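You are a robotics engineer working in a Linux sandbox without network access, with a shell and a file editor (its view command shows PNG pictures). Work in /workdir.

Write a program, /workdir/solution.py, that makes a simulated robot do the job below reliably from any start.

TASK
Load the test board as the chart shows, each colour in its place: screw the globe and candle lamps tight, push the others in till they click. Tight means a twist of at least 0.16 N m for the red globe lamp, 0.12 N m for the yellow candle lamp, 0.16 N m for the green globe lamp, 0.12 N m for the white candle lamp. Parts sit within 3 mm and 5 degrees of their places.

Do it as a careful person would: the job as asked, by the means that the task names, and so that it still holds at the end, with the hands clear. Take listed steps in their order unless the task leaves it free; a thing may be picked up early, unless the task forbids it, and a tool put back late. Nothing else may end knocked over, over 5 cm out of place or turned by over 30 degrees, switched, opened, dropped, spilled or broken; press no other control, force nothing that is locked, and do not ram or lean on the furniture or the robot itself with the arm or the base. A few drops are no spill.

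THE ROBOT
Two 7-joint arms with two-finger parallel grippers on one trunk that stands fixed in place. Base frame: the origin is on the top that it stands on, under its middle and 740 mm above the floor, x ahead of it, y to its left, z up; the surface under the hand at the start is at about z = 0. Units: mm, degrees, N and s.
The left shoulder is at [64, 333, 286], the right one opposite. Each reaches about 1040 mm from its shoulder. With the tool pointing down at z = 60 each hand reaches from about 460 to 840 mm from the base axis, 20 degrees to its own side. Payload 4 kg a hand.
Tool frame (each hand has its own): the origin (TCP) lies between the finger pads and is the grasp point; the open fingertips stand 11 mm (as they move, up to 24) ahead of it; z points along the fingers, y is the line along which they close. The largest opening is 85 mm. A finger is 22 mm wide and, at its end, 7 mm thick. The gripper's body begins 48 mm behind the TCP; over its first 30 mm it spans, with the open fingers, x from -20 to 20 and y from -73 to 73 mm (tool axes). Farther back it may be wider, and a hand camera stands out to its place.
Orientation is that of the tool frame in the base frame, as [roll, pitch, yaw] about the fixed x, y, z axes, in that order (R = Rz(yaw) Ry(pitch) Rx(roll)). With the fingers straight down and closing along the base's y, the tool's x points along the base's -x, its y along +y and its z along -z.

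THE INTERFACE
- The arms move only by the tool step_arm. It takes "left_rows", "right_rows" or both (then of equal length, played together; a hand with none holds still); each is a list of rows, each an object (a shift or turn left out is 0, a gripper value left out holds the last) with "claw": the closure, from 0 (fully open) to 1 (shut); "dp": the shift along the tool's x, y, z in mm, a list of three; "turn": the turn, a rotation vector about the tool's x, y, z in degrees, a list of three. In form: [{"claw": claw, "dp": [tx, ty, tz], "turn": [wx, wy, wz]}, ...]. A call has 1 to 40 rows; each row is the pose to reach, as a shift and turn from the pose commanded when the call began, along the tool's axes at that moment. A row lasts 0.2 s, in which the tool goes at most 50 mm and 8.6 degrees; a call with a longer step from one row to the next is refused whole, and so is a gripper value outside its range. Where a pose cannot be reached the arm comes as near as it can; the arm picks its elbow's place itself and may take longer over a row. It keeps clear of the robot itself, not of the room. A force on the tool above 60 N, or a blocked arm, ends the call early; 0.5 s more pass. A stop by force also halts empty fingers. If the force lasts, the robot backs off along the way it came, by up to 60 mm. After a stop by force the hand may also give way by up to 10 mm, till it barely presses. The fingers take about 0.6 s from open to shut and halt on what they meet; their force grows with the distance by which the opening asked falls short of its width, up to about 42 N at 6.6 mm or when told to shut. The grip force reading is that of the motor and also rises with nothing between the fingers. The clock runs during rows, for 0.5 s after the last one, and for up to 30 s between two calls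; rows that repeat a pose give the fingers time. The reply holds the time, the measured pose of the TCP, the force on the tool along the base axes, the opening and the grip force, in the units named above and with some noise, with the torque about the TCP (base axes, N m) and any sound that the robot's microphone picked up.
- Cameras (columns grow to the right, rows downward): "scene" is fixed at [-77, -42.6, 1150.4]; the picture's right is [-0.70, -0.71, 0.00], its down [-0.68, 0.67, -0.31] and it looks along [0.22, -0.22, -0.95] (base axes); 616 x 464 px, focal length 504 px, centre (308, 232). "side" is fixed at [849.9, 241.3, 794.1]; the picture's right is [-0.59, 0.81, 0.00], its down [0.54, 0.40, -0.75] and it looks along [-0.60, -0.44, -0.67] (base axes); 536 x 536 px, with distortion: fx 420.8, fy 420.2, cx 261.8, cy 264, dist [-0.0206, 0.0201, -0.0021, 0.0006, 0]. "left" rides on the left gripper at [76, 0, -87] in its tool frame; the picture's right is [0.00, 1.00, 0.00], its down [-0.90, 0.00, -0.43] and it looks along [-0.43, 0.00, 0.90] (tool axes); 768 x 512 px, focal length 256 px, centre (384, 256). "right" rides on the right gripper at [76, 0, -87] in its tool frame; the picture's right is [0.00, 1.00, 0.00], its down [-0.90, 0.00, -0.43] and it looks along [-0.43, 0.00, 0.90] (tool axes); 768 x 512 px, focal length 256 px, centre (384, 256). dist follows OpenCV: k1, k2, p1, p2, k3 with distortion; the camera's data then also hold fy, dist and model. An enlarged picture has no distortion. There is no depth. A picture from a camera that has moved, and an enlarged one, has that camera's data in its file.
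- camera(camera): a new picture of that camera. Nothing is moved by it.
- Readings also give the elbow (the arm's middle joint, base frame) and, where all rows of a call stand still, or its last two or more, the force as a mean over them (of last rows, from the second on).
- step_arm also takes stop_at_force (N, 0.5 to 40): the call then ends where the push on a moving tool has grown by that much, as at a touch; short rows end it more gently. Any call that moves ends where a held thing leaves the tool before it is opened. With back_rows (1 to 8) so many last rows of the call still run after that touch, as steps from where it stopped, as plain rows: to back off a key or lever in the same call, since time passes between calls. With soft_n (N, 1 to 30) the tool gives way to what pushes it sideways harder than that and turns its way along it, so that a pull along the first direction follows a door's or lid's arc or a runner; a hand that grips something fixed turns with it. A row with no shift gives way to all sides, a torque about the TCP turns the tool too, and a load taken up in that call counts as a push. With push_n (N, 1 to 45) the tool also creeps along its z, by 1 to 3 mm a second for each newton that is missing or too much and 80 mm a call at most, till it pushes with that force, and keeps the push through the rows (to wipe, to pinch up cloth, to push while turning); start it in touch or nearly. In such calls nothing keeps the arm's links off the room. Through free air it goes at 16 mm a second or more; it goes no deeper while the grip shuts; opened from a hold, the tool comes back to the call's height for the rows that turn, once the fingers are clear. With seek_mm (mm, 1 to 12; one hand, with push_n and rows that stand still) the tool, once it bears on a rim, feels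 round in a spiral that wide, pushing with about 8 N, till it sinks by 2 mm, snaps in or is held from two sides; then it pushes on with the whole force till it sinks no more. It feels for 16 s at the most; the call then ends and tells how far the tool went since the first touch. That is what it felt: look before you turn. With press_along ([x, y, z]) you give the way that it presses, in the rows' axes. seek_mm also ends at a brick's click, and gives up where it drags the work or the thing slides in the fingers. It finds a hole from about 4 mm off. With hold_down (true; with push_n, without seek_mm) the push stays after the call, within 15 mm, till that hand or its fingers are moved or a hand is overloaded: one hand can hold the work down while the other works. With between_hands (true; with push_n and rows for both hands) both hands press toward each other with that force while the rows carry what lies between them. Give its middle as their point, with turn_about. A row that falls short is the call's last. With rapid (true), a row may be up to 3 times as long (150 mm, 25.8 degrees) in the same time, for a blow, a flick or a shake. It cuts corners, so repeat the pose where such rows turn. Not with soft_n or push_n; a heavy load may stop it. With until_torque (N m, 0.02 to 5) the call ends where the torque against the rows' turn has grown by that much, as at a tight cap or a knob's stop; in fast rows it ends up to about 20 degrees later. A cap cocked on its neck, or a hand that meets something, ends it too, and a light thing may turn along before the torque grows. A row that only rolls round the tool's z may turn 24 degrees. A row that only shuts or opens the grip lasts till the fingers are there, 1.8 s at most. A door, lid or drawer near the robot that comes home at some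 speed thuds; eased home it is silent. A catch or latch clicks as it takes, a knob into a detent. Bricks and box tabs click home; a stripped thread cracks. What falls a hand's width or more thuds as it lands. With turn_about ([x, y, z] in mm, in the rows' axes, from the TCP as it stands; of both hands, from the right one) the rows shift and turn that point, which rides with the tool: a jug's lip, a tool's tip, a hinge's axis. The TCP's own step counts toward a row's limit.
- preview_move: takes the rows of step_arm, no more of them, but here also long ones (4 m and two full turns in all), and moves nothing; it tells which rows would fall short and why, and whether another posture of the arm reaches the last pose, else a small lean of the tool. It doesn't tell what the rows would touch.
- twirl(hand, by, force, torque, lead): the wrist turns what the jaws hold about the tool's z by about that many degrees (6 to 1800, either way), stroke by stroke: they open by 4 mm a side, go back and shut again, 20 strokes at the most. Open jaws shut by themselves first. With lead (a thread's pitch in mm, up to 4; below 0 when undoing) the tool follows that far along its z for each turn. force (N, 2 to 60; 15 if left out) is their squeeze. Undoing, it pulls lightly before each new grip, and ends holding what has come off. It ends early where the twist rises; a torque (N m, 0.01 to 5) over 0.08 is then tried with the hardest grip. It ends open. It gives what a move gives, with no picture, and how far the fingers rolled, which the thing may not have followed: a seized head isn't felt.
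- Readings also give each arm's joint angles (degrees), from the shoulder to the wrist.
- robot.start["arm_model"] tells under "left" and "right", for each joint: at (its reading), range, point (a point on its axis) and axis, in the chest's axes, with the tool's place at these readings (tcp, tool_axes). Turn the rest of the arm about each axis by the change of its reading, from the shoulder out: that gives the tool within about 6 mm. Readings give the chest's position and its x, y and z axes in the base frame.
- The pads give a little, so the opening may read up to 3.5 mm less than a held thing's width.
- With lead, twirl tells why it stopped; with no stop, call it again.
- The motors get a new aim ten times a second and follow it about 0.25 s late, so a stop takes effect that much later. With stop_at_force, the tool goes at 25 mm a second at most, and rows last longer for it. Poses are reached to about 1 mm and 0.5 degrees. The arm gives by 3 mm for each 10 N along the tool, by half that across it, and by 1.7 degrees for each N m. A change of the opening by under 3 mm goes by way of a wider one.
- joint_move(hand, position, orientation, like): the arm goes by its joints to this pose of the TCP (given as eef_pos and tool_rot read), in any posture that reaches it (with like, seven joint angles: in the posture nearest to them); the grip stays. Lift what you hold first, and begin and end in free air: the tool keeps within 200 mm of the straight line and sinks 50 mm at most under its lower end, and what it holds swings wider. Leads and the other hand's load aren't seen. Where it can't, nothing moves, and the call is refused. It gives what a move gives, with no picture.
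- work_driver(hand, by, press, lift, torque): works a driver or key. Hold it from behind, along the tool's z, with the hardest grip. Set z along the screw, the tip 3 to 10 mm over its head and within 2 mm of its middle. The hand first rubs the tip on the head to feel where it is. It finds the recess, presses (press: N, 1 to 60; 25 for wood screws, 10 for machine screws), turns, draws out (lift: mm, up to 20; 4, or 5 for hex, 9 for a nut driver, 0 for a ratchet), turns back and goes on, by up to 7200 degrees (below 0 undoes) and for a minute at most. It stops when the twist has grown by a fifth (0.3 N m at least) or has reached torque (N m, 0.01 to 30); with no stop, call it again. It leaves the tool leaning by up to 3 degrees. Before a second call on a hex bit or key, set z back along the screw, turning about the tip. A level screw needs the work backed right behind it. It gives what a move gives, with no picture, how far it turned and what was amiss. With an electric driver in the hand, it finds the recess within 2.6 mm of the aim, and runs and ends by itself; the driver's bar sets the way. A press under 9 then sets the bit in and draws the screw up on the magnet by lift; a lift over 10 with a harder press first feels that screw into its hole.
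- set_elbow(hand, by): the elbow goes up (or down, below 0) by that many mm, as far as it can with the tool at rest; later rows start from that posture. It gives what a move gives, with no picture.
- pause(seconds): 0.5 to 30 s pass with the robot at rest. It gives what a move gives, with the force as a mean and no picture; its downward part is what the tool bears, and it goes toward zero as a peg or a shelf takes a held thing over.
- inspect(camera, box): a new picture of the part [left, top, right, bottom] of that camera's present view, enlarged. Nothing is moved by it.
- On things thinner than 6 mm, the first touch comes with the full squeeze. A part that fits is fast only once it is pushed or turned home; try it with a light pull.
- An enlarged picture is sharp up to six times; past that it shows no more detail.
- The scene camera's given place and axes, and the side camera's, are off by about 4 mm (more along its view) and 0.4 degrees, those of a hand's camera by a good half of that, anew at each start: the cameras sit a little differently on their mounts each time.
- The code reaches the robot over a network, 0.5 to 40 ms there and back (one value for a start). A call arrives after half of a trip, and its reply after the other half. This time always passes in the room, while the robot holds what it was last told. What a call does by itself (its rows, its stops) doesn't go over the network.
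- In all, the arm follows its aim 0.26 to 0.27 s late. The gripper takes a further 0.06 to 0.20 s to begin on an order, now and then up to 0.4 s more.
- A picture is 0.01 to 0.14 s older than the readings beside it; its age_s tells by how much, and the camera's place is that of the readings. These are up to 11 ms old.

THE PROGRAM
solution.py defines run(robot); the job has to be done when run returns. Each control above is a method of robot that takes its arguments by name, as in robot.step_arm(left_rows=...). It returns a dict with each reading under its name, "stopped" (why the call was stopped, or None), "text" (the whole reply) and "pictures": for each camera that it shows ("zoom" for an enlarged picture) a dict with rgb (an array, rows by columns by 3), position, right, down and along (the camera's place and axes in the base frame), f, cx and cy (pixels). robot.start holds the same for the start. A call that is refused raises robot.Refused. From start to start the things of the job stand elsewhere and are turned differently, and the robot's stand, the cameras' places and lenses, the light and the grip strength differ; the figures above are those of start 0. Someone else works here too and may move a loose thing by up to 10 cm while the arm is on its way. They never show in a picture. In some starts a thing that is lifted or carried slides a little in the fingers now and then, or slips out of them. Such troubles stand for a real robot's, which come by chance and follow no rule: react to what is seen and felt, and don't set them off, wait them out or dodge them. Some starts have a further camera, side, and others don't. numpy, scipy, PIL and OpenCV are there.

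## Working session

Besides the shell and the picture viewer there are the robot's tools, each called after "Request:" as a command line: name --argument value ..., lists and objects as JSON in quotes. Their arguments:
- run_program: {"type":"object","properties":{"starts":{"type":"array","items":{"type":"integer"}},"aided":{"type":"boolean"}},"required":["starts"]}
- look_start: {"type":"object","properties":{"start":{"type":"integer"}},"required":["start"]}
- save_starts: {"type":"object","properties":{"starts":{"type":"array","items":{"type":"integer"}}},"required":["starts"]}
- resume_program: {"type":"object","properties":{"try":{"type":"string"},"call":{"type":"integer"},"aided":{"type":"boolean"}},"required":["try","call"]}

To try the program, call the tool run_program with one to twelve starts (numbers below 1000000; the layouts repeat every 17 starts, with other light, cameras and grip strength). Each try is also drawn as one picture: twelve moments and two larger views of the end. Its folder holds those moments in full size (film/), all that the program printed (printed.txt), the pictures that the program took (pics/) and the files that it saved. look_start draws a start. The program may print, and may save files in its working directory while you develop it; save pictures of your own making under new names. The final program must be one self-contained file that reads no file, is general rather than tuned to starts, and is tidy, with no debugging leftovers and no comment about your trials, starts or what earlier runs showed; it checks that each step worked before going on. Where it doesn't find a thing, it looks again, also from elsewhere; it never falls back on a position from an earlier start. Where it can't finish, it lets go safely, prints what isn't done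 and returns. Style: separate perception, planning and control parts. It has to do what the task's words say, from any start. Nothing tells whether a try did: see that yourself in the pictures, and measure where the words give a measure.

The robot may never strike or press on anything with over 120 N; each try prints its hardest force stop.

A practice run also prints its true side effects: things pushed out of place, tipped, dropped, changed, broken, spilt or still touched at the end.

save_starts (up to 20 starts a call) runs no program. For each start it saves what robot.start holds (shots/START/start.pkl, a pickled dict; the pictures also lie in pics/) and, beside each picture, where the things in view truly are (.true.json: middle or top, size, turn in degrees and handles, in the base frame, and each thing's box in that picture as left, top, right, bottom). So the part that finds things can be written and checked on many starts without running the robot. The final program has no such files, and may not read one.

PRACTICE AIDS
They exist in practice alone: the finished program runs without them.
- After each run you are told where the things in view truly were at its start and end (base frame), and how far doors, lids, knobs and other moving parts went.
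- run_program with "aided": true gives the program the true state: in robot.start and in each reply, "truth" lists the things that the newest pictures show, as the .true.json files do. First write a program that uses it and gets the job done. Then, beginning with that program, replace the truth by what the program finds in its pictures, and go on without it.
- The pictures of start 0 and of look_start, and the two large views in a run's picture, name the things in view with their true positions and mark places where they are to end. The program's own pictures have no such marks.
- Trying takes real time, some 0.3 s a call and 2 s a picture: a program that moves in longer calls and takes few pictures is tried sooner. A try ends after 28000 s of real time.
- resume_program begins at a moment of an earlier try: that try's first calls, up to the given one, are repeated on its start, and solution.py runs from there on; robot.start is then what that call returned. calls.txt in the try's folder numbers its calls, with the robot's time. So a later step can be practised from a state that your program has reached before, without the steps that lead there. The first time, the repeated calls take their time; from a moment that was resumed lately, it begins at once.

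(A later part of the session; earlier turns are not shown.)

```bash
cd /workdir && cat src/40_head.py src/41_arm.py src/42_route.py src/44_looks.py
```

```text
# ======================================================================================
# Planning
# ======================================================================================

ROW_SHIFT, ROW_TURN = 45.0, 8.0     # the most that the tool moves in one row
SURVEY_HEIGHT, SWING_HEIGHT = 340.0, 400.0
PARKING_RADIUS, PARKING_HEIGHT = 250.0, 460.0     # of an idle hand, from its arm's foot
LOOK_HEIGHTS = (160.0, 240.0, SURVEY_HEIGHT)
LEANS = (0, *(sign * a for a in (12, 24, 36, 45, 54, 63, 76, 90, 110) for sign in (1, -1)))     # of the tool on a lamp
LIFT, HOVER = 20.0, 40.0            # how far a lamp is above its first and its last place when it is carried
EASY, AWKWARD = 2.0, 6.5            # costs of a transfer
ROBOT_MARGIN = 9.0                  # that the robot keeps between a hand and its own parts
RELEASE_GAP = 12.0                  # by which the jaws open to let go


class ArmModel:
    """The kinematics of one arm. It predicts the postures that the arm takes along a path."""

    def __init__(self, start, side):
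        model = start["arm_model"][side]
        chest = pose(start["chest position"], np.transpose(start["chest axes"]))
        self.zero, self.limits = np.array(model["at"]), np.array(model["range"])
        self.points = place(chest, model["point"])
        self.axes = unit(np.array(model["axis"]) @ chest[:3, :3].T)
        self.tool = chest @ pose(model["tcp"], np.transpose(model["tool_axes"]))
        self.foot = self.points[0] * (1, 1, 0)
        self.shoulder = self.foot + UP * self.points[1, 2]
        self.upper, self.fore, self.last = norm(np.diff([*self.points[1::2], self.tool[:3, 3]], axis=0))
        self.column = cylinder(48, (0, self.shoulder[2]), *self.foot[:2])
        self.own_space = cylinder(100, (self.shoulder[2] - 60, 700), *self.foot[:2])     # where its upper arm is

    def forward(self, joints):
        """The tool's pose, and a point on each joint's axis with its direction."""
        turns = Rotation.from_rotvec(self.axes * np.radians(joints - self.zero)[:, None]).as_matrix()
        points, axes, R, shift = np.empty((7, 3)), np.empty((7, 3)), np.eye(3), np.zeros(3)
        for i in range(7):
            points[i], axes[i] = R @ self.points[i] + shift, R @ self.axes[i]
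            R = R @ turns[i]
            shift = points[i] - R @ self.points[i]
        return pose(shift, R) @ self.tool, points, axes

    def follow(self, joints, path):
        """Joint angles at the end of a path and (shoulder, elbow, wrist) along it, or None if it fails."""
        joints, bones = np.array(joints, float), []
        low, high = self.limits.T + np.array([[2.0], [-2.0]])
        low, high = np.minimum(low, joints), np.maximum(high, joints)
        tool, points, axes = self.forward(joints)
        for goal in path:
            before = joints
            for attempt in range(5):
                error = np.r_[(goal[:3, 3] - tool[:3, 3]) / 1000,
                              cv2.Rodrigues(goal[:3, :3] @ tool[:3, :3].T)[0].ravel()]
                if norm(error[:3]) < 0.001 and norm(error[3:]) < 0.005:
                    break
                free = np.ones(7)
                free[[0, 2, 4]] = ((joints > low) & (joints < high))[[0, 2, 4]] | (attempt == 0)
                J = np.r_[np.cross(axes, tool[:3, 3] - points).T / 1000, axes.T] * free
                step = np.degrees(J.T @ np.linalg.solve(J @ J.T + 1e-6 * np.eye(6), error))
                joints = joints + step
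                joints[[0, 2, 4]] = np.clip(joints, low, high)[[0, 2, 4]]
                tool, points, axes = self.forward(joints)
            else:
                return None
            if (joints < low).any() or (joints > high).any() or np.abs(joints - before).max() > 45:
                return None
            bones.append(points[1::2])
        return joints, np.array(bones)

    def strain(self, tools):
        """How near tool poses take the arm to its limits with the elbow up: 0 is easy, from 1 on it fails."""
        along = tools[..., :3, 2]
        reach = tools[..., :3, 3] - self.last * along - self.shoulder
        length, line = norm(reach), unit(reach)
        part = (self.upper ** 2 - self.fore ** 2 + length ** 2) / (2 * length)
        height = np.sqrt(np.maximum(self.upper ** 2 - part ** 2, 0))
        elbow = line * part[..., None] + unit(UP - line * line[..., 2:]) * height[..., None]
        bend = angle_between(reach - elbow, along)
        return np.max([(290 - length) / 38, (length - 670) / 55, (bend - 95) / 20, (22 - bend) / 30,
                       (np.abs(self.roll(tools)) - 110) / 62, 0 * length], axis=0)

    def roll(self, tools):
        """The tool's roll from the easiest one, in which its camera faces away from the arm's foot."""
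        along, camera = tools[..., :3, 2], tools[..., :3, 0]
        level = camera - (along - UP) * (camera[..., 2] / (along[..., 2] - 1))[..., None]
        return wrap(heading(tools[..., :3, 3] - self.last * along - self.foot) - heading(level))

    def upright(self, position, roll=0.0):
        """The tool pose at a position with the fingers straight down."""
        return pose(position) @ turn(UP * (heading(position - self.foot) - roll)) @ turn(X_AXIS * 180)

    def posture(self, tool):
        """Joint angles with the elbow up for an easy tool pose."""
        ahead = np.array([0, 10, 0, 90, 0, 80, 0.0])
        return self.follow(ahead, sweep(self.forward(ahead)[0], tool, pivot=self.foot))[0]

    def viewpoints(self):
        """Easy tool poses above the bench from which to look."""
        places = [self.foot + place(turn(UP * bearing), (radius, 0, height)) for bearing in range(-100, 101, 10)
                  for radius in range(260, 680, 45) for height in LOOK_HEIGHTS]
        tools = np.array([self.upright(position, roll) for position in places for roll in range(-120, 121, 30)])
        return tools[(self.strain(tools) < 0.5) & (tools[:, 0, 3] > 60)]

    def elbow_drop(self, joints):
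        """How far the elbow is swung from its highest place, in degrees."""
        shoulder, elbow, wrist = self.forward(joints)[1][1::2]
        line = unit(wrist - shoulder)
        return angle_between(np.cross(line, elbow - shoulder), np.cross(line, UP))

    def solids(self, joints):
        """The arm above its column, with the hand."""
        tool, points, _ = self.forward(joints)
        chain = [*points[1::2], place(tool, (0, 0, -95))]
        return ([rod(a, b, r) for a, b, r in zip(chain, chain[1:], (58, 52, 46))]
                + [box((-22, 22), (-75, 75), (-100, 24)).moved(tool), box((0, 96), (-47, 47), (-180, -76)).moved(tool)])


def sweep(a, b, extra_turns=0, pivot=None, shift=ROW_SHIFT, angle=ROW_TURN):
    """Tool poses from a (left out) to b: straight, or on an arc round a pivot."""
    lean = swing(a[:3, 2], b[:3, 2])
    twist = turn_vector(inverse(turn(lean) @ a) @ b)[2] + 360 * extra_turns
    if pivot is None:
        def position(s):
            return a[:3, 3] + s * (b[:3, 3] - a[:3, 3])
    else:
        p, q = a[:3, 3] - pivot, b[:3, 3] - pivot

        def position(s):
            radius, height, bearing = np.dot((1 - s, s), [(norm(v[:2]), v[2], heading(v)) for v in (p, q)])
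            return pivot + place(turn(UP * bearing), (radius, 0, height))
    speed = 8 * norm(np.diff([position(s) for s in np.linspace(0, 1, 9)], axis=0)).max()
    count = int(np.ceil(max(speed / shift, np.hypot(norm(lean), twist) / angle, 1)))
    return [pose(position(s), (turn(lean * s) @ a @ turn(UP * twist * s))[:3, :3])
            for s in np.arange(1, count + 1) / count]


@dataclass(eq=False)
class ArmState:
    tool: np.ndarray
    joints: np.ndarray
    opening: float


class Router:
    """Finds paths that an arm can follow clear of the things, of the robot's post and of the other arm."""

    def __init__(self, world, model, other_arm, without=(), socket=None):
        self.model = model
        things = world.solids(without, socket) + world.surroundings()
        robot = list(other_arm) + world.columns
        self.for_links = Obstacles(things + [solid for solid in robot if solid is not model.column])
        self.for_hand = Obstacles(things + [solid.grown(ROBOT_MARGIN) for solid in robot] + [model.own_space])

    def with_solids(self, solids):
        router = copy.copy(self)
        router.for_hand = Obstacles(self.for_hand.solids + solids)
        return router

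    def clearance(self, tools, opening, load=None, limit=15.0):
        """The least distance from any obstacle of the hand, with the points of its load, at these poses."""
        points = hand_points(round(opening))
        if load is not None:
            points = np.vstack([points, load])
        return self.for_hand.distance(place(np.asarray(tools), points), limit).min()

    def follow(self, joints, path):
        """The joint angles at the end of a path, or None if the arm can't follow it with its links clear."""
        result = self.model.follow(joints, path)
        if result is None:
            return None
        joints, bones = result
        shares = np.linspace(0, 1, 9)[:, None, None, None]
        links = bones[:, :2] + shares * (bones[:, 1:] - bones[:, :2])
        return joints if self.for_links.distance(links, 75.0).min() > 70 else None

    def route(self, state, goal, load=None):
        """A path that goes up or down to some level, crosses there and goes on to a goal: (poses, last joint angles)
        or None. Between two high poses it may cross directly."""
        start = state.tool
        low, high = sorted((start[2, 3], goal[2, 3]))
        high = min(high, SURVEY_HEIGHT)
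        levels = [high + rise for rise in (0, 25, 50, 80, 120, 170, 230, 300) if high + rise < 450]
        levels += list(spaced(low, high, 70)[-2::-1]) if high > low + 50 else []
        corners = [(start, goal)] * int(low > LOOK_HEIGHTS[0] - 10)
        corners += [(raised(start, z - start[2, 3]), raised(goal, z - goal[2, 3])) for z in levels]
        for margin, (a, b) in itertools.product((12.0, 5.0), corners):
            if self.clearance([a, b], state.opening, load) < margin:
                continue
            for turns, pivot in itertools.product(self.turn_choices(a, b), (None, self.model.foot)):
                crossing = sweep(a, b, turns, pivot)
                if self.model.strain(np.array(crossing)).max() > 1.3:
                    continue
                if self.clearance(sweep(a, b, turns, pivot, 20, 12), state.opening, load) < margin:
                    continue
                path = sweep(start, a) + [a] if abs(a[2, 3] - start[2, 3]) > 1 else []
                path += crossing + ([b] + sweep(b, goal) if abs(b[2, 3] - goal[2, 3]) > 1 else [])
                joints = self.follow(state.joints, path)
                if joints is not None:
                    return path, joints
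        return None

    @staticmethod
    def turn_choices(a, b):
        """The short way round, then the long way round."""
        twist = turn_vector(inverse(turn(swing(a[:3, 2], b[:3, 2])) @ a) @ b)[2]
        return 0, -1 if twist > 0 else 1

    def first_reachable(self, state, goals, count=12):
        """The path to the first of some goals that is clear and has a route, or None."""
        clear = (goal for goal in goals if self.clearance([goal], state.opening, limit=25.0) > 20)
        routes = (self.route(state, goal) for goal in itertools.islice(clear, count))
        return next((route[0] for route in routes if route), None)

    def effort(self, state, tools):
        """About how many seconds it takes to get to each of some tool poses."""
        shift = tools[:, :3, 3] - state.tool[:3, 3]
        roll = np.abs(self.model.roll(tools) - self.model.roll(state.tool))
        return np.maximum(norm(shift[:, :2]) / 200, roll / 40) + np.abs(shift[:, 2]) / 200


@functools.lru_cache(maxsize=None)
def free_field():
    """For each pixel of a hand camera, how many pixels away the picture's rim or the open fingers are."""
    picture = dict(f=HAND_FOCAL, cx=HAND_PICTURE[0] / 2, cy=HAND_PICTURE[1] / 2, rgb=np.zeros((*HAND_PICTURE[::-1], 3)))
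    free = ~View(picture, Optics(HAND_CAMERA), opening=FULL_OPENING).covered
    return ndimage.distance_transform_edt(np.pad(free[1:-1, 1:-1], 1))


def foresee(tools, points):
    """For each tool pose and each point: the room around it in the hand camera's picture (mm), and its depth."""
    cameras = tools @ HAND_CAMERA
    local = (points - cameras[:, None, :3, 3]) @ cameras[:, :3, :3]
    depth = np.maximum(local[..., 2], 1.0)
    pixels = np.clip(HAND_FOCAL * local[..., :2] / depth[..., None] + HAND_PICTURE / 2, 0, HAND_PICTURE - 1).astype(int)
    return free_field()[pixels[..., 1], pixels[..., 0]] * depth / HAND_FOCAL, depth


def zoom_frame(tool, points, margin):
    """The part of a hand camera's picture that shows some points with a margin: [left, top, right, bottom]."""
    local = place(inverse(tool @ HAND_CAMERA), points)
    scale = HAND_FOCAL / np.maximum(local[:, 2:], 20.0)
    pixels = local[:, :2] * scale + HAND_PICTURE / 2
    low, high = (pixels - margin * scale).min(0), (pixels + margin * scale).max(0)
    size = np.round(HAND_PICTURE * np.clip(((high - low) / HAND_PICTURE).max(), 1 / 6, 1))
    corner = np.round(np.clip((low + high - size) / 2, 0, HAND_PICTURE - size))
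    return [int(value) for value in (*corner, *(corner + size))]


def plan_overview(router, state, cells, need, visited):
    """A path to the viewpoint that best shows the cells still in need of a look, or None."""
    tools = router.model.viewpoints
    tools = tools[tools[:, 2, 3] == SURVEY_HEIGHT]
    room, depth = foresee(tools, cells)
    steep = angle_between((tools @ HAND_CAMERA)[:, None, :3, 3] - cells, UP) < 55
    gain = ((room > 25) & (depth < 560) & steep) @ need
    for tool in visited:
        gain *= np.clip(norm(tools[:, :3, 3] - tool[:3, 3]) / 150, 0.2, 1)
    order = np.argsort(-gain / (6 + router.effort(state, tools)))
    return router.first_reachable(state, tools[order[gain[order] > 0.06 * len(cells)]])


def plan_look(router, state, points, slant, earlier, blockers, details):
    """A path to a viewpoint that shows some points from close by at about a slant from above, or None. Some details
    should not be hidden. Slanted looks come from other sides than the earlier views; steep ones have the camera
    turned otherwise."""
    tools, centre = router.model.viewpoints, points.mean(0)
    cameras = tools @ HAND_CAMERA
    sight = cameras[:, :3, 3] - centre
    cost = 0.25 * router.effort(state, tools) + norm(sight) / 160 + ((angle_between(sight, UP) - slant) / 12) ** 2
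    for view in earlier:
        cost += 4 * (norm(cameras[:, :3, 3] - view.eye) < 60)
        if slant > 30:
            cost += 2.5 * np.cos(np.radians(heading(sight) - heading(view.eye - centre))) ** 2
        else:
            cost += 4 * np.maximum(cameras[:, :3, 0] @ view.pose[:3, 0], 0)
    cost[foresee(tools, points)[0].min(1) < 20] = np.inf
    best = [i for i in np.argsort(cost)[:300] if cost[i] < np.inf]
    if not best:
        return None
    hidden = blockers.hides(cameras[best, None, :3, 3], details).mean(1)
    return router.first_reachable(state, tools[best][np.argsort(cost[best] + 7 * hidden)])


def plan_parking(world, model):
    """The state in which an idle arm is least in the way: drawn up, and turned outward as far as there is room."""
    room = Obstacles(world.surroundings())
    for bearing in np.sign(model.foot[1]) * np.arange(60, -11, -10) * (world.board is not None):
        tool = model.upright(model.foot + place(turn(UP * bearing), (PARKING_RADIUS, 0, PARKING_HEIGHT)))
        if room.distance(place(tool, hand_points(round(FULL_OPENING)))).min() > 25:
            break
    return ArmState(tool, model.posture(tool), FULL_OPENING)
```

```bash
cd /workdir && cat src/46_grasps.py src/48_sockets.py; cat dev/tail_log.py dev/build.sh dev/ed.py dev/g5.py dev/brief.sh dev/cl.sh
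```

```text
@dataclass(eq=False)
class Grip:
    """A way to hold a lamp."""
    tool: np.ndarray        # in the lamp's frame
    hold: Hold
    cost: float
    opening: float = None   # with which the fingers come to it

    @property
    def lean(self):
        return angle_between(self.tool[:3, 2], -UP)


@dataclass(eq=False)
class Transfer:
    """A plan to take a lamp with one hand and to bring it to a target pose."""
    side: str
    grip: Grip
    target: np.ndarray
    into_socket: bool
    cost: float


def grips_on(kind, T):
    """The ways to close the jaws on a lamp in a pose. The tool may lean about the line of the jaws,
    and on a lamp that lies low the pads may bear near their ends."""
    level = heading(np.cross(T[2, :3], UP))
    for hold in kind.holds:
        bites = ((14, 0),) if stands(T) else ((14, 0), (9, 3), (6, 5), (4, 7), (3, 8.5), (0, 11))[:5 + hold.flat]
        directions = hold.directions or level + np.arange(0, 360, 15)
        leans = [lean for lean in LEANS if abs(lean) > 60 or not hold.on_base]
        for direction, lean, height in itertools.product(directions, leans, hold.heights):
            frame = pose(UP * height) @ turn(UP * (direction - 90)) @ turn(X_AXIS * 180) @ turn(Y_AXIS * lean)
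            rise = (T @ frame)[2, :3]
            if abs(rise[1]) > (0.75 if hold.directions else 0.3) or rise[2] > -0.4:
                continue
            cost = hold.cost + 0.2 * hold.heights.index(height) + 4 * abs(rise[1]) + 2 * (1 + rise[2])
            sight = angle_between(place(frame, HAND_CAMERA[:3, 3]) - kind.heart, UP)     # 0 shows only the lamp's top
            cost += 0.6 * (kind is SPOT and sight < 45) + 0.08 * max(26 - sight, 0)
            for i, (depth, aside) in enumerate(bites):
                shift = (np.sign(rise[0]) * aside * (abs(rise[0]) > 0.1), 0, depth - fingertip(hold.width))
                yield Grip(frame @ pose(shift), hold, cost + 0.15 * i ** 2 * (0.5 if hold.flat else 1))


def way_out(tool, length):
    """A pose from which the fingers come to a tool pose: above it, in the plane of the pads."""
    return pose(unit(UP - tool[:3, 1] * tool[2, 1]) * length) @ tool


def above_lamp(kind, T, grip):
    """The tool pose on the way to a grip at which the fingertips are just clear of the lamp's top."""
    tips = place(T @ grip.tool, grid((-PAD_HALF_WIDTH, PAD_HALF_WIDTH), [0], [fingertip(grip.opening)]))
    return way_out(T @ grip.tool, place(T, kind.corners)[:, 2].max() - tips[:, 2].min() + 18)


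def room_to_let_go(router, tool, width):
    """The least distance from any obstacle of a hand that opens at a pose and rises from it."""
    return router.clearance([raised(tool, h) for h in (0, 15, 35, 60, 90, 125)], width + RELEASE_GAP, limit=8.0)


class TransferPlanner:
    """Chooses a hand, a grip and a target pose for a lamp. The routers leave that lamp out.
    Some variety in the grips' costs keeps it from repeating a plan that has failed."""

    def __init__(self, kind, start, routers, states, variety=0):
        self.kind, self.start, self.routers, self.states, self.known = kind, start, routers, states, {}
        self.own = Obstacles(solid.moved(start) for solid in kind.solids)
        random = np.random.default_rng(variety)
        self.grips = [replace(grip, cost=grip.cost + random.uniform(0, 0.4 * variety)) for grip in grips_on(kind, start)]

    def once(self, key, function, *arguments):
            self.known[key] = function(*arguments)

    def grip_penalty(self, side, grip):
        """Sets the opening for a grip and returns a cost for the lack of room around it; inf if it collides."""
        router, tool, width = self.routers[side], self.start @ grip.tool, grip.hold.width
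        room, points = router.clearance([tool], width, limit=8.0), hand_points(round(width))
        knuckles = points[points[:, 2] < fingertip(width) - PAD_LENGTH - 1]
        if room < 1.2 or self.own.distance(place(tool, knuckles), 1.0).min() < -0.5:
            return np.inf
        options, corridor = [], np.array([way_out(tool, length) for length in (0, 10, 22, 36, 52, 70, 95, 125)])
        for extra in (22, 15, 9):
            points = place(corridor, hand_points(round(width + extra)))
            rooms = router.for_hand.distance(points, 8.0).min(1)
            if rooms.min() > 1.2 and rooms[4:].min() > 6 and self.own.distance(points[:4], 3.0).min() > 1.5:
                options.append((0.2 * (8 - min(rooms.min(), room)) + 0.06 * (22 - extra), width + extra))
                if rooms.min() >= room:
                    break
        penalty, grip.opening = min(options, default=(np.inf, None))
        return penalty

    def target_penalty(self, side, tool, width):
        room = room_to_let_go(self.routers[side], tool, width)
        return 0.2 * (8 - room) if room > 1.0 else np.inf

    def reachable(self, targets, sides, into_socket):
        """(cost, side, grip's index, target's index) for the transfers with both ends within reach."""
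        tools, found = np.array([grip.tool for grip in self.grips]).reshape(-1, 4, 4), []
        taking, placing = self.start @ tools[:, None], targets @ tools[:, None]
        lean = angle_between(placing[..., :3, 2], -UP)
        base = (lean / 40) ** 2 + [[np.inf if into_socket and g.hold.on_base else g.cost] for g in self.grips]
        base += (lean > 1) * (1.2 if self.kind.lead and into_socket else 0.2)
        for side in sides:
            model = self.routers[side].model
            strains = [np.maximum(model.strain(T), model.strain(raised(T, 70))) for T in (taking, placing)]
            costs = base + 2.5 * (strains[0] ** 2 + strains[1] ** 2) + np.abs(model.roll(placing) - model.roll(taking)) / 400
            costs += bool(self.kind.lead and into_socket) * (model.roll(placing) + 180) / 300
            found += [(costs[g, t], side, g, t) for g, t in np.argwhere(np.maximum(*strains) < 0.95)]
        return found

    def approach(self, side, grip):
        """The arm's state once it has lifted the lamp, or None if it can't get there."""
        router, tool = self.routers[side], self.start @ grip.tool
        state = replace(self.states[side], opening=grip.opening)
        coming = router.with_solids(self.own.solids).route(state, above_lamp(self.kind, self.start, grip))
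        joints = coming and router.follow(coming[1], [tool, way_out(tool, LIFT)])
        return None if joints is None else ArmState(way_out(tool, LIFT), joints, grip.hold.width)

    def best(self, targets, into_socket, sides=SIDES, limit=np.inf):
        """The cheapest transfer to one of some target poses that an arm can do from end to end, or None."""
        queue = [(*entry, False) for entry in self.reachable(targets, sides, into_socket)]
        heapq.heapify(queue)
        failures = collections.Counter()
        while queue and queue[0][0] < limit and failures.total() < 60:
            cost, side, g, t, checked = heapq.heappop(queue)
            grip, router = self.grips[g], self.routers[side]
            goal = targets[t] @ grip.tool
            if not checked:
                cost += self.once(g, self.grip_penalty, side, grip)
                if cost < np.inf:
                    key = (np.round(goal, 1) + 0.0).tobytes(), grip.hold
                    cost += self.once(key, self.target_penalty, side, goal, grip.hold.width)
                    heapq.heappush(queue, (cost, side, g, t, True))
            elif failures[side, g] < 3 and (lifted := self.once((side, g), self.approach, side, grip)):
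                carrying = router.route(lifted, raised(goal, HOVER), place(inverse(grip.tool), self.kind.skin))
                if carrying and router.follow(carrying[1], [goal]) is not None:
                    return Transfer(side, grip, targets[t], into_socket, cost)
                failures[side, g] += 1
        return None


def socket_targets(world, lamp):
    """The poses in which a lamp can go into its socket: a plug fits two ways, a thread any way."""
    seat = raised(world.seat(lamp), THREAD_TURNS * lamp.kind.lead)
    return np.array([seat @ turn(UP * yaw) for yaw in range(0, 360, 15 if lamp.kind.lead else 180)])


def resting_poses(world, lamp, tilt):
    """Poses of a lamp, at a tilt from upright and with all headings, on the roomiest parts of the bench."""
    spots = grid(spaced(150, 450, 25), world.board[1, 3] + spaced(-500, 500, 25), [15])
    room = obstacles_around(world, lamp).distance(spots, 120.0)
    spots = spots[distinct(spots, np.where(room > 55, room - norm(spots - lamp.pose[:3, 3]) / 50, -np.inf), 90, 10)]
    axis = lamp.pose[:3, 2]
    T = turn(swing(UP, axis) * (tilt / max(angle_between(UP, axis), 1e-6) - 1)) @ pose(axes=lamp.pose[:3, :3])
    T = T @ pose(-lamp.kind.heart)
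    T = raised(T, -place(T, lamp.kind.corners)[:, 2].min())
    return np.array([flat_pose(x, y, yaw) @ T for x, y, _ in spots for yaw in range(0, 360, 30)]).reshape(-1, 4, 4)


def handiest(poses, kind, routers):
    """Those poses of a lamp in which an arm can take it as it would hold it over its socket, the easiest first."""
    if not len(poses):
        return poses
    grips = [grip for grip in grips_on(kind, poses[0]) if grip.lean < 50]
    tools = poses[:, None] @ np.array([grip.tool for grip in sorted(grips, key=lambda grip: grip.cost)[:40]])
    strain = np.min([router.model.strain(tools).min(1) for router in routers.values()], axis=0)
    return poses[[i for i in np.argsort(strain, kind="stable") if strain[i] < 0.6]]


def plan_transfer(world, lamp, routers, states, active):
    """A transfer of a lamp into its socket or, where that is awkward, to a pose from which it is easier; or None."""
    kind, upright = lamp.kind, stands(lamp.pose)
    planner = TransferPlanner(kind, lamp.pose, routers, states, max(lamp.tries - 1, 0))
    sockets = socket_targets(world, lamp)
    goals = [(sockets, True)] + [(resting_poses(world, lamp, 0), False)] * (kind.steady and not upright)

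    def easy(planner):
        transfers = (planner.best(*goal, limit=np.inf if upright else AWKWARD) for goal in goals)
        return next(filter(None, transfers), None)

    def by_way_of_bench():
        for T in handiest(resting_poses(world, lamp, 0 if upright else kind.lying_tilt), kind, routers)[:40]:
            transfer = planner.best(T[None], False)
            if transfer and easy(TransferPlanner(kind, T, routers, states)):
                return transfer
        return None

    return planner.best(sockets, True, [active], EASY) or easy(planner) or by_way_of_bench() or planner.best(sockets, True)


def likely_side(models, points, active):
    """The side whose hand gets to some points most easily."""
    def effort(side):
        tools = np.array([models[side].upright(point * (1, 1, 0) + UP * 90) for point in points])
        return (models[side].strain(tools) ** 2).sum() + norm(tools[:, :3, 3] - models[side].foot).sum() / 2000

    return min(models, key=lambda side: effort(side) + 0.1 * (side != active))


def held_between_pads(held, grip):
    """The pose that a lamp takes in the tool's frame when the jaws close: in their middle, and square to them."""
    planned, point = inverse(grip.tool), UP * grip.tool[2, 3]
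    if grip.hold.flat:
        held = turn(swing(held[:3, :3] @ grip.tool[:3, 1], Y_AXIS), place(held, point)) @ held
    return pose(Y_AXIS * (place(planned, point) - place(held, point))) @ held


def plan_rise(model, state, top):
    """A path straight up to some height, or as far as the arm can go."""
    path, joints = [], state.joints
    for height in spaced(0, max(top - state.tool[2, 3], 0), 20)[1:]:
        result = model.follow(joints, [way_out(state.tool, height)])
        if result is None:
            break
        path, joints = path + [way_out(state.tool, height)], result[0]
    return path


def plan_catch(router, state, seat, lead):
    """Tool poses that turn a held lamp about its socket's axis, by up to a quarter turn, so that its thread takes."""
    path, joints = [], state.joints
    for angle in range(6, 91, 6):
        tool = raised(turn(UP * -angle, seat[:3, 3]) @ state.tool, -lead * angle / 360)
        joints = router.follow(joints, [tool])
        if joints is None or router.model.strain(tool) > 0.97 or room_to_let_go(router, tool, state.opening) < 2:
            break
        path.append(tool)
    return path


def roll_room(router, state, sign):
    """By how many degrees the tool can roll one way (1 or -1) from where it is."""
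    joints, angle, roll = state.joints, 0.0, router.model.roll(state.tool)
    while sign * roll + angle < 140:
        joints = router.follow(joints, [state.tool @ turn(UP * sign * (angle + 10))])
        if joints is None or np.abs(joints[6] - router.model.limits[6]).min() < 15:
            break
        angle += 10
    return angle


def screwing_pose(model, lamp, roll):
    """The tool pose in which the jaws are round an upright lamp, right on its axis."""
    hold = lamp.kind.holds[0]
    return model.upright(lamp.pose[:3, 3] + UP * (hold.heights[0] + fingertip(hold.width) - 14), roll)




# ---- development logging (not part of the final program) ----
import pickle, time, traceback
np.set_printoptions(precision=1, suppress=True, linewidth=200)
_out = open('dev.txt', 'w', buffering=1); _print = print; _S = dict(n=0, t=0, truth={}, tag='', log=[], cell=None)
def dev(*a): _out.write(f"[{_S['n']} {_S['t']:.0f}s] " + ' '.join(str(x) for x in a) + '\n')
def print(*a): dev('PRINT', *a); _print(*a)
class _Proxy:
    def __init__(s, r): s.r = r; s.start = r.start; s.Refused = r.Refused; s.last = dict(r.start); s.truth(r.start)
    def truth(s, o):
        for t in o.get('truth', []):
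            if t['name'].endswith('lamp'): _S['truth'][t['name'].split()[0]] = dict(t, n=_S['n'])
    def __getattr__(s, name):
        def f(**k):
            if _S['t'] > 1700: raise RuntimeError('dev time limit')
            try: o = getattr(s.r, name)(**k)
            except s.r.Refused as e: dev('REFUSED', name, e); raise
            _S['n'] += 1; _S['t'] = o.get('t', _S['t']); s.last.update(o); s.truth(o)
            odd = {a: str(b)[:200] for a, b in o.items() if not a.startswith(('left_', 'right_', 'chest', 'truth', 'pictures', 'text', 'stopped')) and a not in ('t', 'taken') and 'allow a turn' not in a and 'times; it has' not in a}
            opts = {a: (np.round(b, 2) if not isinstance(b, str) else b) for a, b in k.items() if not a.endswith('rows')}
            side = 'left' if 'left_rows' in k else 'right' if 'right_rows' in k else None
            if side and (opts or odd or o['stopped'] or 'claw' in k[side + '_rows'][0]):
                dev('   ', side[0], len(k[side + '_rows']), opts, 'p', o[side + '_eef_pos'], 'w', o[side + '_width'], 'F', o[side + '_contact_force'], 'Tz', o[side + '_torque'][2], (o['stopped'] or '')[11:80], {a[:24]: b for a, b in odd.items()} or '')
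            elif odd: dev('   ', name, odd)
            if o.get('pictures') and name in ('camera', 'inspect'):
                key, p = list(o['pictures'].items())[0]; c = _S['cell']
                _S['log'].append(dict(n=_S['n'], key=key, cam=k['camera'], box=k.get('box'), tag=_S['tag'], pic={a: b for a, b in p.items() if a != 'rgb'},
                    state={a: b for a, b in s.last.items() if a not in ('pictures', 'arm_model', 'text')}, lamps={l.colour: l.pose for l in c.world.lamps},
                    held=_S.get('loader') and _S['loader'].load and (_S['loader'].load.lamp.colour, _S['loader'].load.held, _S['loader'].load.hold.width)))
            return o
        return f
def _err(lamp, T):
    t = _S['truth'].get(lamp.colour)
    if T is None: return 'None'
    s = f"tip {T[:3, 3]} tilt {angle_between(T[:3, 2], UP):.1f} yaw {heading(T[:3, 0]):.1f}"
    if t:
        c = lamp.kind.corners; s += f" ERR({_S['n'] - t['n']}) {place(T, (c.min(0) + c.max(0)) / 2) - t['centre']} tilt {t.get('tilt')} dyaw {wrap(heading(T[:3, 0]) - t['yaw'], 180):.1f}"
    return s
def _wrap(owner, name, after=None, tag=False):
    g = owner if isinstance(owner, dict) else None; f = g[name] if g else getattr(owner, name)
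    def w(*a, **k):
        old = _S['tag']; t = time.process_time()
        if tag: _S['tag'] = name + ''.join(':' + x.colour for x in a if isinstance(x, Lamp)); dev('>>', _S['tag'])
        try: r = f(*a, **k)
        finally: _S['tag'] = old
        if after and (m := after(r, *a, **k)): dev('  ', name, m, f'cpu {time.process_time() - t:.1f}')
        return r
    g.__setitem__(name, w) if g else setattr(owner, name, w)
_G = globals()
for _c, _names in ((Scout, 'survey board_views read_chart find_again examine check_board'), (Loader, 'pick carry plug_in start_thread screw_home reach_round confirm set_down recover')):
    for _n in _names.split(): _wrap(_c, _n, tag=True)
_wrap(Cell, '__init__', lambda r, s, robot: _S.update(cell=s)); _wrap(Loader, '__init__', lambda r, s, *a: _S.update(loader=s))
_wrap(_G, 'calibrate', lambda r, w, v: f"{w.board[:2, 3]} {heading(w.board[:3, 0]):.2f} " + ' '.join(f'{k}{o.correction[:3, 3]}{turn_vector(o.correction)}' for k, o in _S['cell'].eyes.optics.items()))
_wrap(LampSearch, 'find', lambda r, s, *a: f"{s.lamp.colour} {r[0]:.2f} {_err(s.lamp, r[1])}")
_wrap(_G, 'measure_lamp', lambda r, w, l, v, *a, **k: f"{l.colour} {len(v)} q {r[0]:.2f} {_err(l, r[1])}")
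_wrap(_G, 'measure_held', lambda r, w, l, v, h, *a, **k: f"{l.colour} q {r[0]:.2f} d {r[1][:3, 3] - h[:3, 3]} {turn_vector(r[1] @ inverse(h))} {_err(l, v.tool @ r[1])}")
_wrap(_G, 'find_plug', lambda r, l, *a: f'{l.colour} {r[0]:.1f} {_err(l, r[1])}')
_wrap(Hand, 'swing_to', lambda r, s, *a: f'{s.side} {s.tool[:3, 3]}')
_wrap(_G, 'stands_there', lambda r, w, l, v, *a, **k: f"{l.colour} {r} {_err(l, l.pose)}")
_wrap(_G, 'presence', lambda r, w, l, v: r != 0 and r < 0.1 and f"{l.colour} {r:.2f} {_err(l, l.pose)}")
_wrap(_G, 'plan_transfer', lambda r, *a, **k: r and f"{r.side} {'socket' if r.into_socket else r.target[:3, 3]} lean {r.grip.lean:.0f} w {r.grip.hold.width} open {r.grip.opening} at {r.grip.tool[:3, 3]} cost {r.cost:.1f}" or 'None')
_wrap(Hand, 'twist_further', lambda r, *a: f'{r:.2f}')
_wrap(Loader, 'enter', lambda r, s, T: f'{r:.1f} off {s.load.pose[:2, 3] - T[:2, 3]}')
_run = run
def run(robot):
    try: _run(_Proxy(robot))
    except Exception: dev(traceback.format_exc()); _print(traceback.format_exc()[-600:])
    finally:
        w = _S['cell'].world; dev('END cpu', round(time.process_time()))
        pickle.dump(dict(log=_S['log'], start={k: v for k, v in robot.start.items() if k != 'pictures'}, world=(w.board, w.chart, w.crate, w.carriers), sockets={l.colour: l.socket for l in w.lamps},
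                         optics={k: vars(o) for k, o in _S['cell'].eyes.optics.items()}), open('job.pkl', 'wb'))
#!/bin/bash
# usage: dev/build.sh [dev tail files]
cd /workdir; cat src/*.py "$@" > solution.py; cat src/*.py > dev/sol.py; python -c "import ast;ast.parse(open('/workdir/solution.py').read())"; wc -l solution.py
def sub(p,*pairs):
    p='/workdir/'+p; s=open(p).read()
    for a,b in pairs:
        assert s.count(a)==1,(p,a,s.count(a)); s=s.replace(a,b)
    open(p,'w').write(s)
def between(p,a,b,new):
    "replace from a (inclusive) up to b (exclusive; None = end)"
    p='/workdir/'+p; s=open(p).read(); assert s.count(a)==1,(p,a,s.count(a)); i=s.index(a); k=len(s) if b is None else s.index(b,i+1)
    open(p,'w').write(s[:i]+new+s[k:])
"g5.py RUN n colour: plan from a logged moment"
from job import *
def setup(run,n,col,at=None):
    j=J(run); j.at(n); w=j.w; L=j.L[col]
    if at: L.pose=j.by[at]['lamps'][col]
    H={s:plan_parking(w,j.M[s]) for s in SIDES}
    R={s:Router(w,j.M[s],j.M[o].solids(H[o].joints),[L],L.socket) for s,o in (SIDES,SIDES[::-1])}
    return j,w,L,H,R
def show(tr): return tr and f"{tr.side} {'socket' if tr.into_socket else tr.target[:3,3]} lean {tr.grip.lean:.0f} w {tr.grip.hold.width} open {tr.grip.opening} at {tr.grip.tool[:3,3]} cost {tr.cost:.1f}"
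if __name__=='__main__':
    j,w,L,H,R=setup(sys.argv[1],int(sys.argv[2]),sys.argv[3],int(sys.argv[4]) if len(sys.argv)>4 else None)
    print(L.pose[:3,3],L.pose[:3,2],'chart',w.chart[:2,3],heading(w.chart[:3,0]),'board',w.board[:2,3])
    t=time.time(); print(show(plan_transfer(w,L,R,H,'left')),time.time()-t)
    P=TransferPlanner(L.kind,L.pose,R,H); print(len(P.grips))
    for s in SIDES:
        ok=[g for g in P.grips if R[s].model.strain(L.pose@g.tool)<.95]; free=[g for g in ok if P.grip_penalty(s,g)<np.inf]
        print(s,len(ok),len(free),[(round(g.lean),g.hold.width,bool(P.approach(s,g))) for g in free[:12]])
        if ok: print(' best clearance',sorted([round(R[s].clearance([L.pose@g.tool],g.hold.width,limit=8.),1) for g in ok])[-8:])
#!/bin/bash
# the eventful lines of a log
/workdir/dev/cl.sh /workdir/runs/$1/dev.txt | grep -E "PRINT|plan_transfer|enter|find_plug|find |seek|out of reach|snap|stands_there.*False|swing|REFUSED|Error|presence|END" | grep -v set_elbow | sed -E "s/tip \[[^]]*\] //; s/ERR\(0\)//; s/ open [0-9.]+//; s/'press_along': array\([^)]*\),? ?//; s/hand out of reach, approached as far as the arm can/OOR/" | cut -c1-${2:-200}
#!/bin/bash
# compact log
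sed -E -e "s/,? ?\"(left|right) joints allow a turn about the tool's z of\": '[^']*'//" -e "s/the force on the tool changed.*got/FORCE/; s/the force on the tool changed[^{]*/FORCE /; s/the torque grew[^{]*/TORQUE /; s/ cpu [0-9.]+$//; s/stopped in row/row/; s/ \((left|right) hand\)//; s/np.float64//g; s/  +/ /g" "$1" | grep -v "camera {'taken\|times; it has" | grep -Ev "^\[[0-9]+ [0-9]+s\] [lr] [0-9]+ \{\} p .* \{\}$"
```

```bash
cd /workdir && cat src/20_view.py src/22_search.py
```

```text
# ======================================================================================
# Perception: pictures
# ======================================================================================

# Each pixel gets one of these labels. Hues: (from, to, least saturation), with the bench's mat at MAT_HUE.
MAT_HUE, MAT_VALUE = 160.0, 0.5
HUES = {"red": (-12, 15, 0.4), "orange": (16, 39, 0.3), "yellow": (39, 66, 0.35), "green": (90, 146, 0.3),
        "mat": (146, 173, 0.25), "teal": (173, 203, 0.3), "blue": (205, 245, 0.18), "purple": (252, 305, 0.2),
        "pink": (312, 348, 0.13)}
LABEL = {name: i for i, name in enumerate(("hidden", "grey", "white", "black", *HUES, "known"))}


def weights(default=0.0, **by_label):
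    """A table of values by label. Hidden pixels count nothing."""
    return np.array([0.0] + [by_label.get(name, default) for name in list(LABEL)[1:]], np.float32)


def to_hsv(rgb):
    return cv2.cvtColor(rgb.astype(np.float32), cv2.COLOR_RGB2HSV)


def camera_pose(picture):
    return pose(picture["position"], np.transpose([picture[k] for k in ("right", "down", "along")]))


@dataclass(eq=False)
class Optics:
    """What has been learnt about a camera: how it sits on its mount, and its colours."""
    mount: np.ndarray       # its given pose on the tool, or in the room
    correction: np.ndarray = field(default_factory=lambda: np.eye(4))
    gains: np.ndarray = field(default_factory=lambda: np.full(3, 1 / 255, np.float32))
    hue_shift: float = 0.0

    def balance(self, pictures):
        """Sets the gains so that pale things on the mat are neutral and the mat has its usual hue and brightness."""
        rgb = np.vstack([picture[::4, ::4] for picture in pictures]) / 255
        hue, saturation, value = np.moveaxis(to_hsv(rgb), -1, 0)
        mat = (np.abs(hue - MAT_HUE) < 22) & (saturation > 0.35) & (value > 0.2)
        if mat.mean() < 0.01:
            return
        level = np.median(value[mat])
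        pale = (saturation < 0.25) & (value > level) & (value < 0.97) & (ndimage.uniform_filter(1.0 * mat, 15) > 0.45)
        white = np.median(rgb[pale] / rgb[pale][:, 1:2], axis=0) if pale.sum() > 30 else np.ones(3)
        self.gains = (MAT_VALUE / level / white / 255).astype(np.float32)
        self.hue_shift = MAT_HUE - np.median(to_hsv(rgb / white)[mat][:, 0])

    def labels(self, rgb):
        hue, saturation, value = np.moveaxis(to_hsv(cv2.GaussianBlur(rgb * self.gains, (0, 0), 0.7)), -1, 0)
        hue = hue + self.hue_shift * (np.abs(hue - MAT_HUE) < 50)
        hue = np.where(hue > 348, hue - 360, hue)
        labels = np.full(hue.shape, LABEL["grey"], np.uint8)
        for name, (low, high, least) in HUES.items():
            labels[(hue >= low) & (hue < high) & (saturation > least)] = LABEL[name]
        mat = (labels == LABEL["mat"]).astype(np.float32)
        light = (cv2.blur(value * mat, (151, 151)) + 0.02 * MAT_VALUE) / (cv2.blur(mat, (151, 151)) + 0.02)
        labels[(labels == LABEL["grey"]) & (value > 1.33 * light)] = LABEL["white"]
        labels[(value < 0.58 * light) & (value * saturation < 0.065)] = LABEL["black"]
        return labels


class View:
    """A picture with its camera's pose. Fingers and arms in front of the scene are labelled as hidden."""

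    def __init__(self, picture, optics, arms=(), tool=np.eye(4), opening=None):
        self.rgb, self.optics, self.tool = picture["rgb"], optics, tool
        self.focal, self.centre = picture["f"], np.array([picture["cx"], picture["cy"]]) - 0.5
        self.size = np.array(self.rgb.shape[1::-1])
        shapes = [solid.corners() for solid in arms]
        for bounds, outline in () if opening is None else hand_parts(opening):
            shapes.append(place(tool, [(x, *p) for x in bounds for p in outline]))
        self.covered = self.stencil(shapes, grow=0.012 * self.focal)
        self.marked = None      # the labels without what the fixtures account for

    @property
    def pose(self):
        return self.tool @ self.optics.mount @ self.optics.correction

    @property
    def eye(self):
        return self.pose[:3, 3]

    def labels(self):
        return self.optics.labels(self.rgb) * ~self.covered

    def forget_labels(self):
        self.marked = None
        vars(self).pop("labels", None)

    def project(self, points):
        local = place(inverse(self.pose), points)
        return self.centre + self.focal * local[..., :2] / np.maximum(local[..., 2:], 1e-3)

    def pixel_size(self, point):
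        """How many mm one pixel spans at a point."""
        return max((point - self.eye) @ self.pose[:3, 2], 1.0) / self.focal

    def stencil(self, shapes, grow=0.0):
        """The pixels that convex shapes, each given by its corners, would cover."""
        mask = np.zeros(self.rgb.shape[:2], np.uint8)
        for corners in shapes:
            corners = corners[place(inverse(self.pose), corners)[:, 2] > 5]
            if len(corners) > 2:
                hull = cv2.convexHull(np.round(np.clip(self.project(corners), -2e4, 2e4)).astype(np.int32))
                cv2.fillConvexPoly(mask, hull, 1)
                if grow:
                    cv2.polylines(mask, [hull], True, 1, int(2 * grow) + 1)
        return mask > 0

    def lookup(self, pixels, image=None):
        """The labels (or the values of another image) at pixels; 0 outside the picture."""
        image = self.labels if image is None else image
        u, v = np.moveaxis(np.floor(np.clip(pixels, -9, 9999) + 0.5).astype(np.int32), -1, 0)
        inside = (u >= 0) & (v >= 0) & (u < self.size[0]) & (v < self.size[1])
        return image[v * inside, u * inside] * inside

    def tones(self, pixels):
        """Colours at rows of pixels, as brightness and two chroma values that shadows change little."""
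        rgb = cv2.remap(self.rgb, pixels.astype(np.float32), None, cv2.INTER_LINEAR) * self.optics.gains
        total = rgb.sum(-1, keepdims=True) + 0.25
        chroma = rgb @ np.array([(1.3, -1.3, 0), (-1.0, -1.0, 2.0)]).T / total
        return np.concatenate([0.8 * np.sqrt(total), chroma], -1)


# ======================================================================================
# Perception: finding things
# ======================================================================================

class Pattern:
    """Points on and around a thing, each with a table of how well the labels suit it."""

    def __init__(self, groups):
        self.points = np.vstack([points for points, _, _ in groups])
        self.tables = np.vstack([np.tile(table * share / len(points), (len(points), 1)) for points, table, share in groups])
        self.tables /= sum(share for _, _, share in groups)

    def score(self, views, poses, images=None):
        """How well the views agree with the thing in each pose: about 1 if well, 0 or less if not."""
        scores, rows = [], np.arange(len(self.points))
        for some in np.array_split(np.asarray(poses), len(poses) * len(rows) // 200000 + 1):
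            points, total, count = place(some, self.points), 0.0, 0.3
            for view, image in zip(views, images or [None] * len(views)):
                labels = view.lookup(view.project(points), image)
                total, count = total + self.tables[rows, labels], count + (labels > 0)
            scores.append((total / count).sum(-1))
        return np.concatenate(scores)


def climb(score, start, spread, pivot=(0, 0, 0), rounds=6):
    """Random search for the best pose near a start. The spread is (x, y, z, turns about them). Returns (score, pose)."""
    random, best = np.random.default_rng(0), start
    for scale in 0.7 ** np.arange(rounds):
        steps = random.normal(size=(120, 6)) * spread * scale
        steps = np.vstack([steps, -steps])
        centre = place(best, pivot)
        scores = score(nudged(best, steps, centre))
        best = nudged(best, steps[np.argsort(scores)[-15:]].mean(0, keepdims=True), centre)[0]
    return score(best[None])[0], best


def nudged(T, steps, centre):
    """A pose shifted and turned about a centre by each of some steps."""
    turns = Rotation.from_rotvec(steps[:, 3:], degrees=True).as_matrix()
    poses = np.tile(T, (len(steps), 1, 1))
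    poses[:, :3, :3] = turns @ T[:3, :3]
    poses[:, :3, 3] = turns @ (T[:3, 3] - centre) + centre + steps[:, :3]
    return poses


def distinct(points, scores, apart, count):
    """Indices of the best-scoring points that lie apart from each other."""
    scores, picked = np.array(scores, float), []
    while len(picked) < count and scores.max(initial=-np.inf) > -np.inf:
        picked.append(scores.argmax())
        scores[norm(points - points[picked[-1]]) < apart] = -np.inf
    return picked


def rectangle(half, z, step=25.0, centre=(0, 0)):
    """Points round a level rectangle."""
    xs, ys = (spaced(-h, h, step) for h in half)
    rim = np.vstack([grid(xs, ys[[0, -1]]), grid(xs[[0, -1]], ys[1:-1])]) + centre
    return np.column_stack([rim, np.full(len(rim), z)])


def socket_rim(number, inset=0.0, count=32):
    """Points round the top edge of a socket in the board's frame, with the outward direction at each."""
    kind, x, y = SOCKETS[number]
    if kind.lead:
        around = np.radians(np.arange(count) * 360 / count)
        outward = rim = np.column_stack([np.cos(around), np.sin(around)])
    else:
        outward = np.repeat([(1, 0), (0, 1), (-1, 0), (0, -1)], count // 4, axis=0)
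        rim = outward + outward[:, ::-1] * np.tile(np.linspace(-0.75, 0.75, count // 4), 4)[:, None]
    points = rim * np.subtract(kind.socket_half, inset) + (x, y)
    return np.column_stack([points, np.full(count, kind.socket_top)]), np.column_stack([outward, np.zeros(count)])


PALE = weights(-0.5, grey=1, white=1, black=0.5, mat=-1)
MAT = weights(0, grey=-0.5, white=-0.5, mat=1)
WHITE, NOT_WHITE = weights(-0.3, white=1, mat=-1), weights(0, grey=1, black=1, white=-1, mat=-1)
SOCKET_TOPS = [(np.vstack([socket_rim(i, 3, 8)[0] for i in range(len(SOCKETS))]), WHITE, 1)]
BOARD = Pattern(SOCKET_TOPS + [(rectangle(np.subtract(BOARD_HALF, 6), BOARD_TOP, 40), NOT_WHITE, 0.7),
                               (grid([0], np.arange(-160, 161, 40), [BOARD_TOP]), NOT_WHITE, 0.3),
                               (rectangle(np.add(BOARD_HALF, 12), 10, 40), MAT, 1)])
CHART = Pattern([(place(SHEET, rectangle((141, 203), 0, 40, (156, 0))), weights(-0.5, white=1, grey=0.3, mat=-1), 1),
                 (place(SHEET, np.array([(x, y, 0) for x, y in CHART_CELLS])), weights(1, white=0, grey=0, mat=-1), 1),
                 (place(SHEET, grid([-10], np.arange(-200, 201, 40), [5])), MAT, 0.5),
                 (place(SHEET, grid(np.arange(15, 100, 20), (-220, 220), [0])), MAT, 0.5)])
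CRATE = Pattern([(rectangle(np.subtract(CRATE_HALF, 8), CRATE_TOP), weights(-1, red=1), 1),
                 (rectangle(np.subtract(CRATE_HALF, 20), 5, 40), weights(-1, red=1), 0.5),
                 (rectangle(np.add(CRATE_HALF, 14), CRATE_TOP), weights(0.6, red=-1), 0.5)])
CARRIER = Pattern([(rectangle(np.subtract(CARRIER_HALF, 6), CARRIER_TOP), PALE, 1),
                   (rectangle(np.add(CARRIER_HALF, 7), CARRIER_TOP / 2), MAT, 1),
                   (np.array([(x, y, 10) for x, y, _ in CARRIER_HOLDERS]), weights(0, black=1), 0.2)])


def find_upright(pattern, views, xs, ys, yaws, least, count=1):
    """The poses of things that stand flat on the bench, searched on a grid of places and headings."""
    centres = grid(xs, ys, [0])
    poses = np.tile([turn(UP * yaw) for yaw in yaws], (len(centres), 1, 1))
    poses[:, :3, 3] = np.repeat(centres, len(yaws), axis=0)
    seeds = poses[distinct(poses[:, :3, 3], pattern.score(views, poses), 60, count + 3)]
    fits = [climb(lambda some: pattern.score(views, some), T, (10, 10, 0, 0, 0, 5)) for T in seeds]
    best = distinct(np.array([T[:3, 3] for _, T in fits]), [score for score, _ in fits], 120, count)
    return [fits[i][1] for i in best if fits[i][0] > least]


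def find_fixtures(world, views):
    """Looks for the board, the chart and the crate where they are not yet known."""
    if world.board is None:
        world.board = next(iter(find_upright(BOARD, views, range(180, 440, 20), range(-500, 501, 20),
                                             range(-30, 31, 10), 0.35)), None)
    if world.board is None:
        return
    y = int(world.board[1, 3])
    if world.chart is None:
        world.chart = next(iter(find_upright(CHART, views, range(480, 680, 20), range(y - 500, y + 500, 20),
                                             range(-30, 31, 10), 0.35)), None)
    if world.crate is None:
        world.crate = next(iter(find_upright(CRATE, views, range(400, 700, 30), range(y - 600, y + 600, 30),
                                             range(-90, 90, 22), 0.35)), None)


def find_carriers(world, views):
    y = int(world.board[1, 3])
    ys = [v for v in range(y - 560, y + 561, 25) if abs(v - y) > BOARD_HALF[1]]
    found = find_upright(CARRIER, views, range(120, 500, 25), ys, range(-90, 90, 20), 0.4, count=2)
    both_ways = [np.array([T, T @ turn(UP * 180)]) for T in found]
    world.carriers = [poses[CARRIER.score(views, poses).argmax()] for poses in both_ways]


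def read_chart(world, views):
    """Gives each lamp the socket at whose place the chart draws its colour. Returns whether all are clear."""
    patch = grid((-4, 0, 4), (-4, 0, 4), [0])
    sheet = (world.chart @ SHEET)[None]
    facing = [view for view in views if angle_between(view.eye - sheet[0, :3, 3], sheet[0, :3, 2]) < 72]
    for kind in KINDS if facing else ():
        lamps = [lamp for lamp in world.lamps if lamp.kind is kind]
        orders = list(itertools.permutations(i for i, socket in enumerate(SOCKETS) if socket[0] is kind))
        scores = [Pattern([(patch + (*CHART_CELLS[i], 0), weights(0, **{lamp.colour: 1}), 1)
                           for lamp, i in zip(lamps, order)]).score(facing, sheet)[0] for order in orders]
        if np.ptp(scores) > 0.2:
            for lamp, number in zip(lamps, orders[np.argmax(scores)]):
                lamp.socket = number
    return all(lamp.socket is not None for lamp in world.lamps)


NEUTRALS = {"white": dict(white=1, grey=0.6, black=-0.2), "black": dict(white=-0.3, grey=0.5, black=1),
            "metal": dict(white=0.5, grey=0.5, black=0.5, mat=-0.6), "mirror": dict(white=0.4, grey=0.4, black=0.4, mat=-0.1)}


@functools.lru_cache(maxsize=None)
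def suits(finish, colour):
    """How well each label suits a piece of a lamp. Glossy lamps blend their colour with that of the mat."""
    if finish == "own" and colour in HUES:
        low, high = sorted((HUES[colour][0], MAT_HUE))
        table = {name: 0.3 for name, hues in HUES.items() if low < hues[0] < high and colour != "pink"}
        table.update({"white": 0.1, "grey": 0, "known": -0.5, colour: 1})
    else:
        table = {colour: 0.1, "known": -0.1, **NEUTRALS[colour if finish == "own" else finish]}
    return weights(-0.2, **{"mat": -1, **table, **({TWIN[colour]: -0.6} if finish == "own" else {})})


def mark_known(view, world):
    """The labels of a view, with those that the bench's fixtures account for changed to known or hidden."""
    labels = view.labels.copy()
    neutral = np.isin(labels, [LABEL[name] for name in ("grey", "white", "black")])

    def covers(T, solids, grow=4.0):
        corners = [place(T, solid.corners()) for solid in solids] if T is not None else []
        return view.stencil(corners, min(grow / view.pixel_size(corners[0][0]), 20)) if corners else False

    rays = grid(*map(np.arange, labels.shape))[:, ::-1] - view.centre
    rays = np.column_stack([rays, np.full(len(rays), view.focal)]) @ view.pose[:3, :3].T
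    x, y = (view.eye[:2] + rays[:, :2] * view.eye[2] / np.maximum(-rays[:, 2:], 1e-6)).T.reshape(2, *labels.shape)
    known = (x < BENCH_X[0] + 8) | (x > BENCH_X[1] - 8) | (np.abs(y - world.board[1, 3]) > BENCH_HALF_WIDTH - 8)
    known |= covers(world.board, BOARD_SOLIDS) & (labels != LABEL["white"])
    for carrier in world.carriers:
        known |= covers(carrier, CARRIER_SOLIDS) & (labels == LABEL["grey"])
    labels[neutral & (known | covers(world.board, SOCKET_SOLIDS, 2.0))] = LABEL["known"]
    hidden = covers(world.crate, CRATE_SOLIDS, 8.0) & (neutral | (labels == LABEL["red"]))
    hidden |= covers(np.eye(4), POST_SOLIDS + world.columns) & (neutral | (labels == LABEL["blue"]))
    hidden |= covers(world.chart, CHART_SOLIDS) & (labels != LABEL["mat"])
    return labels * ~hidden
```

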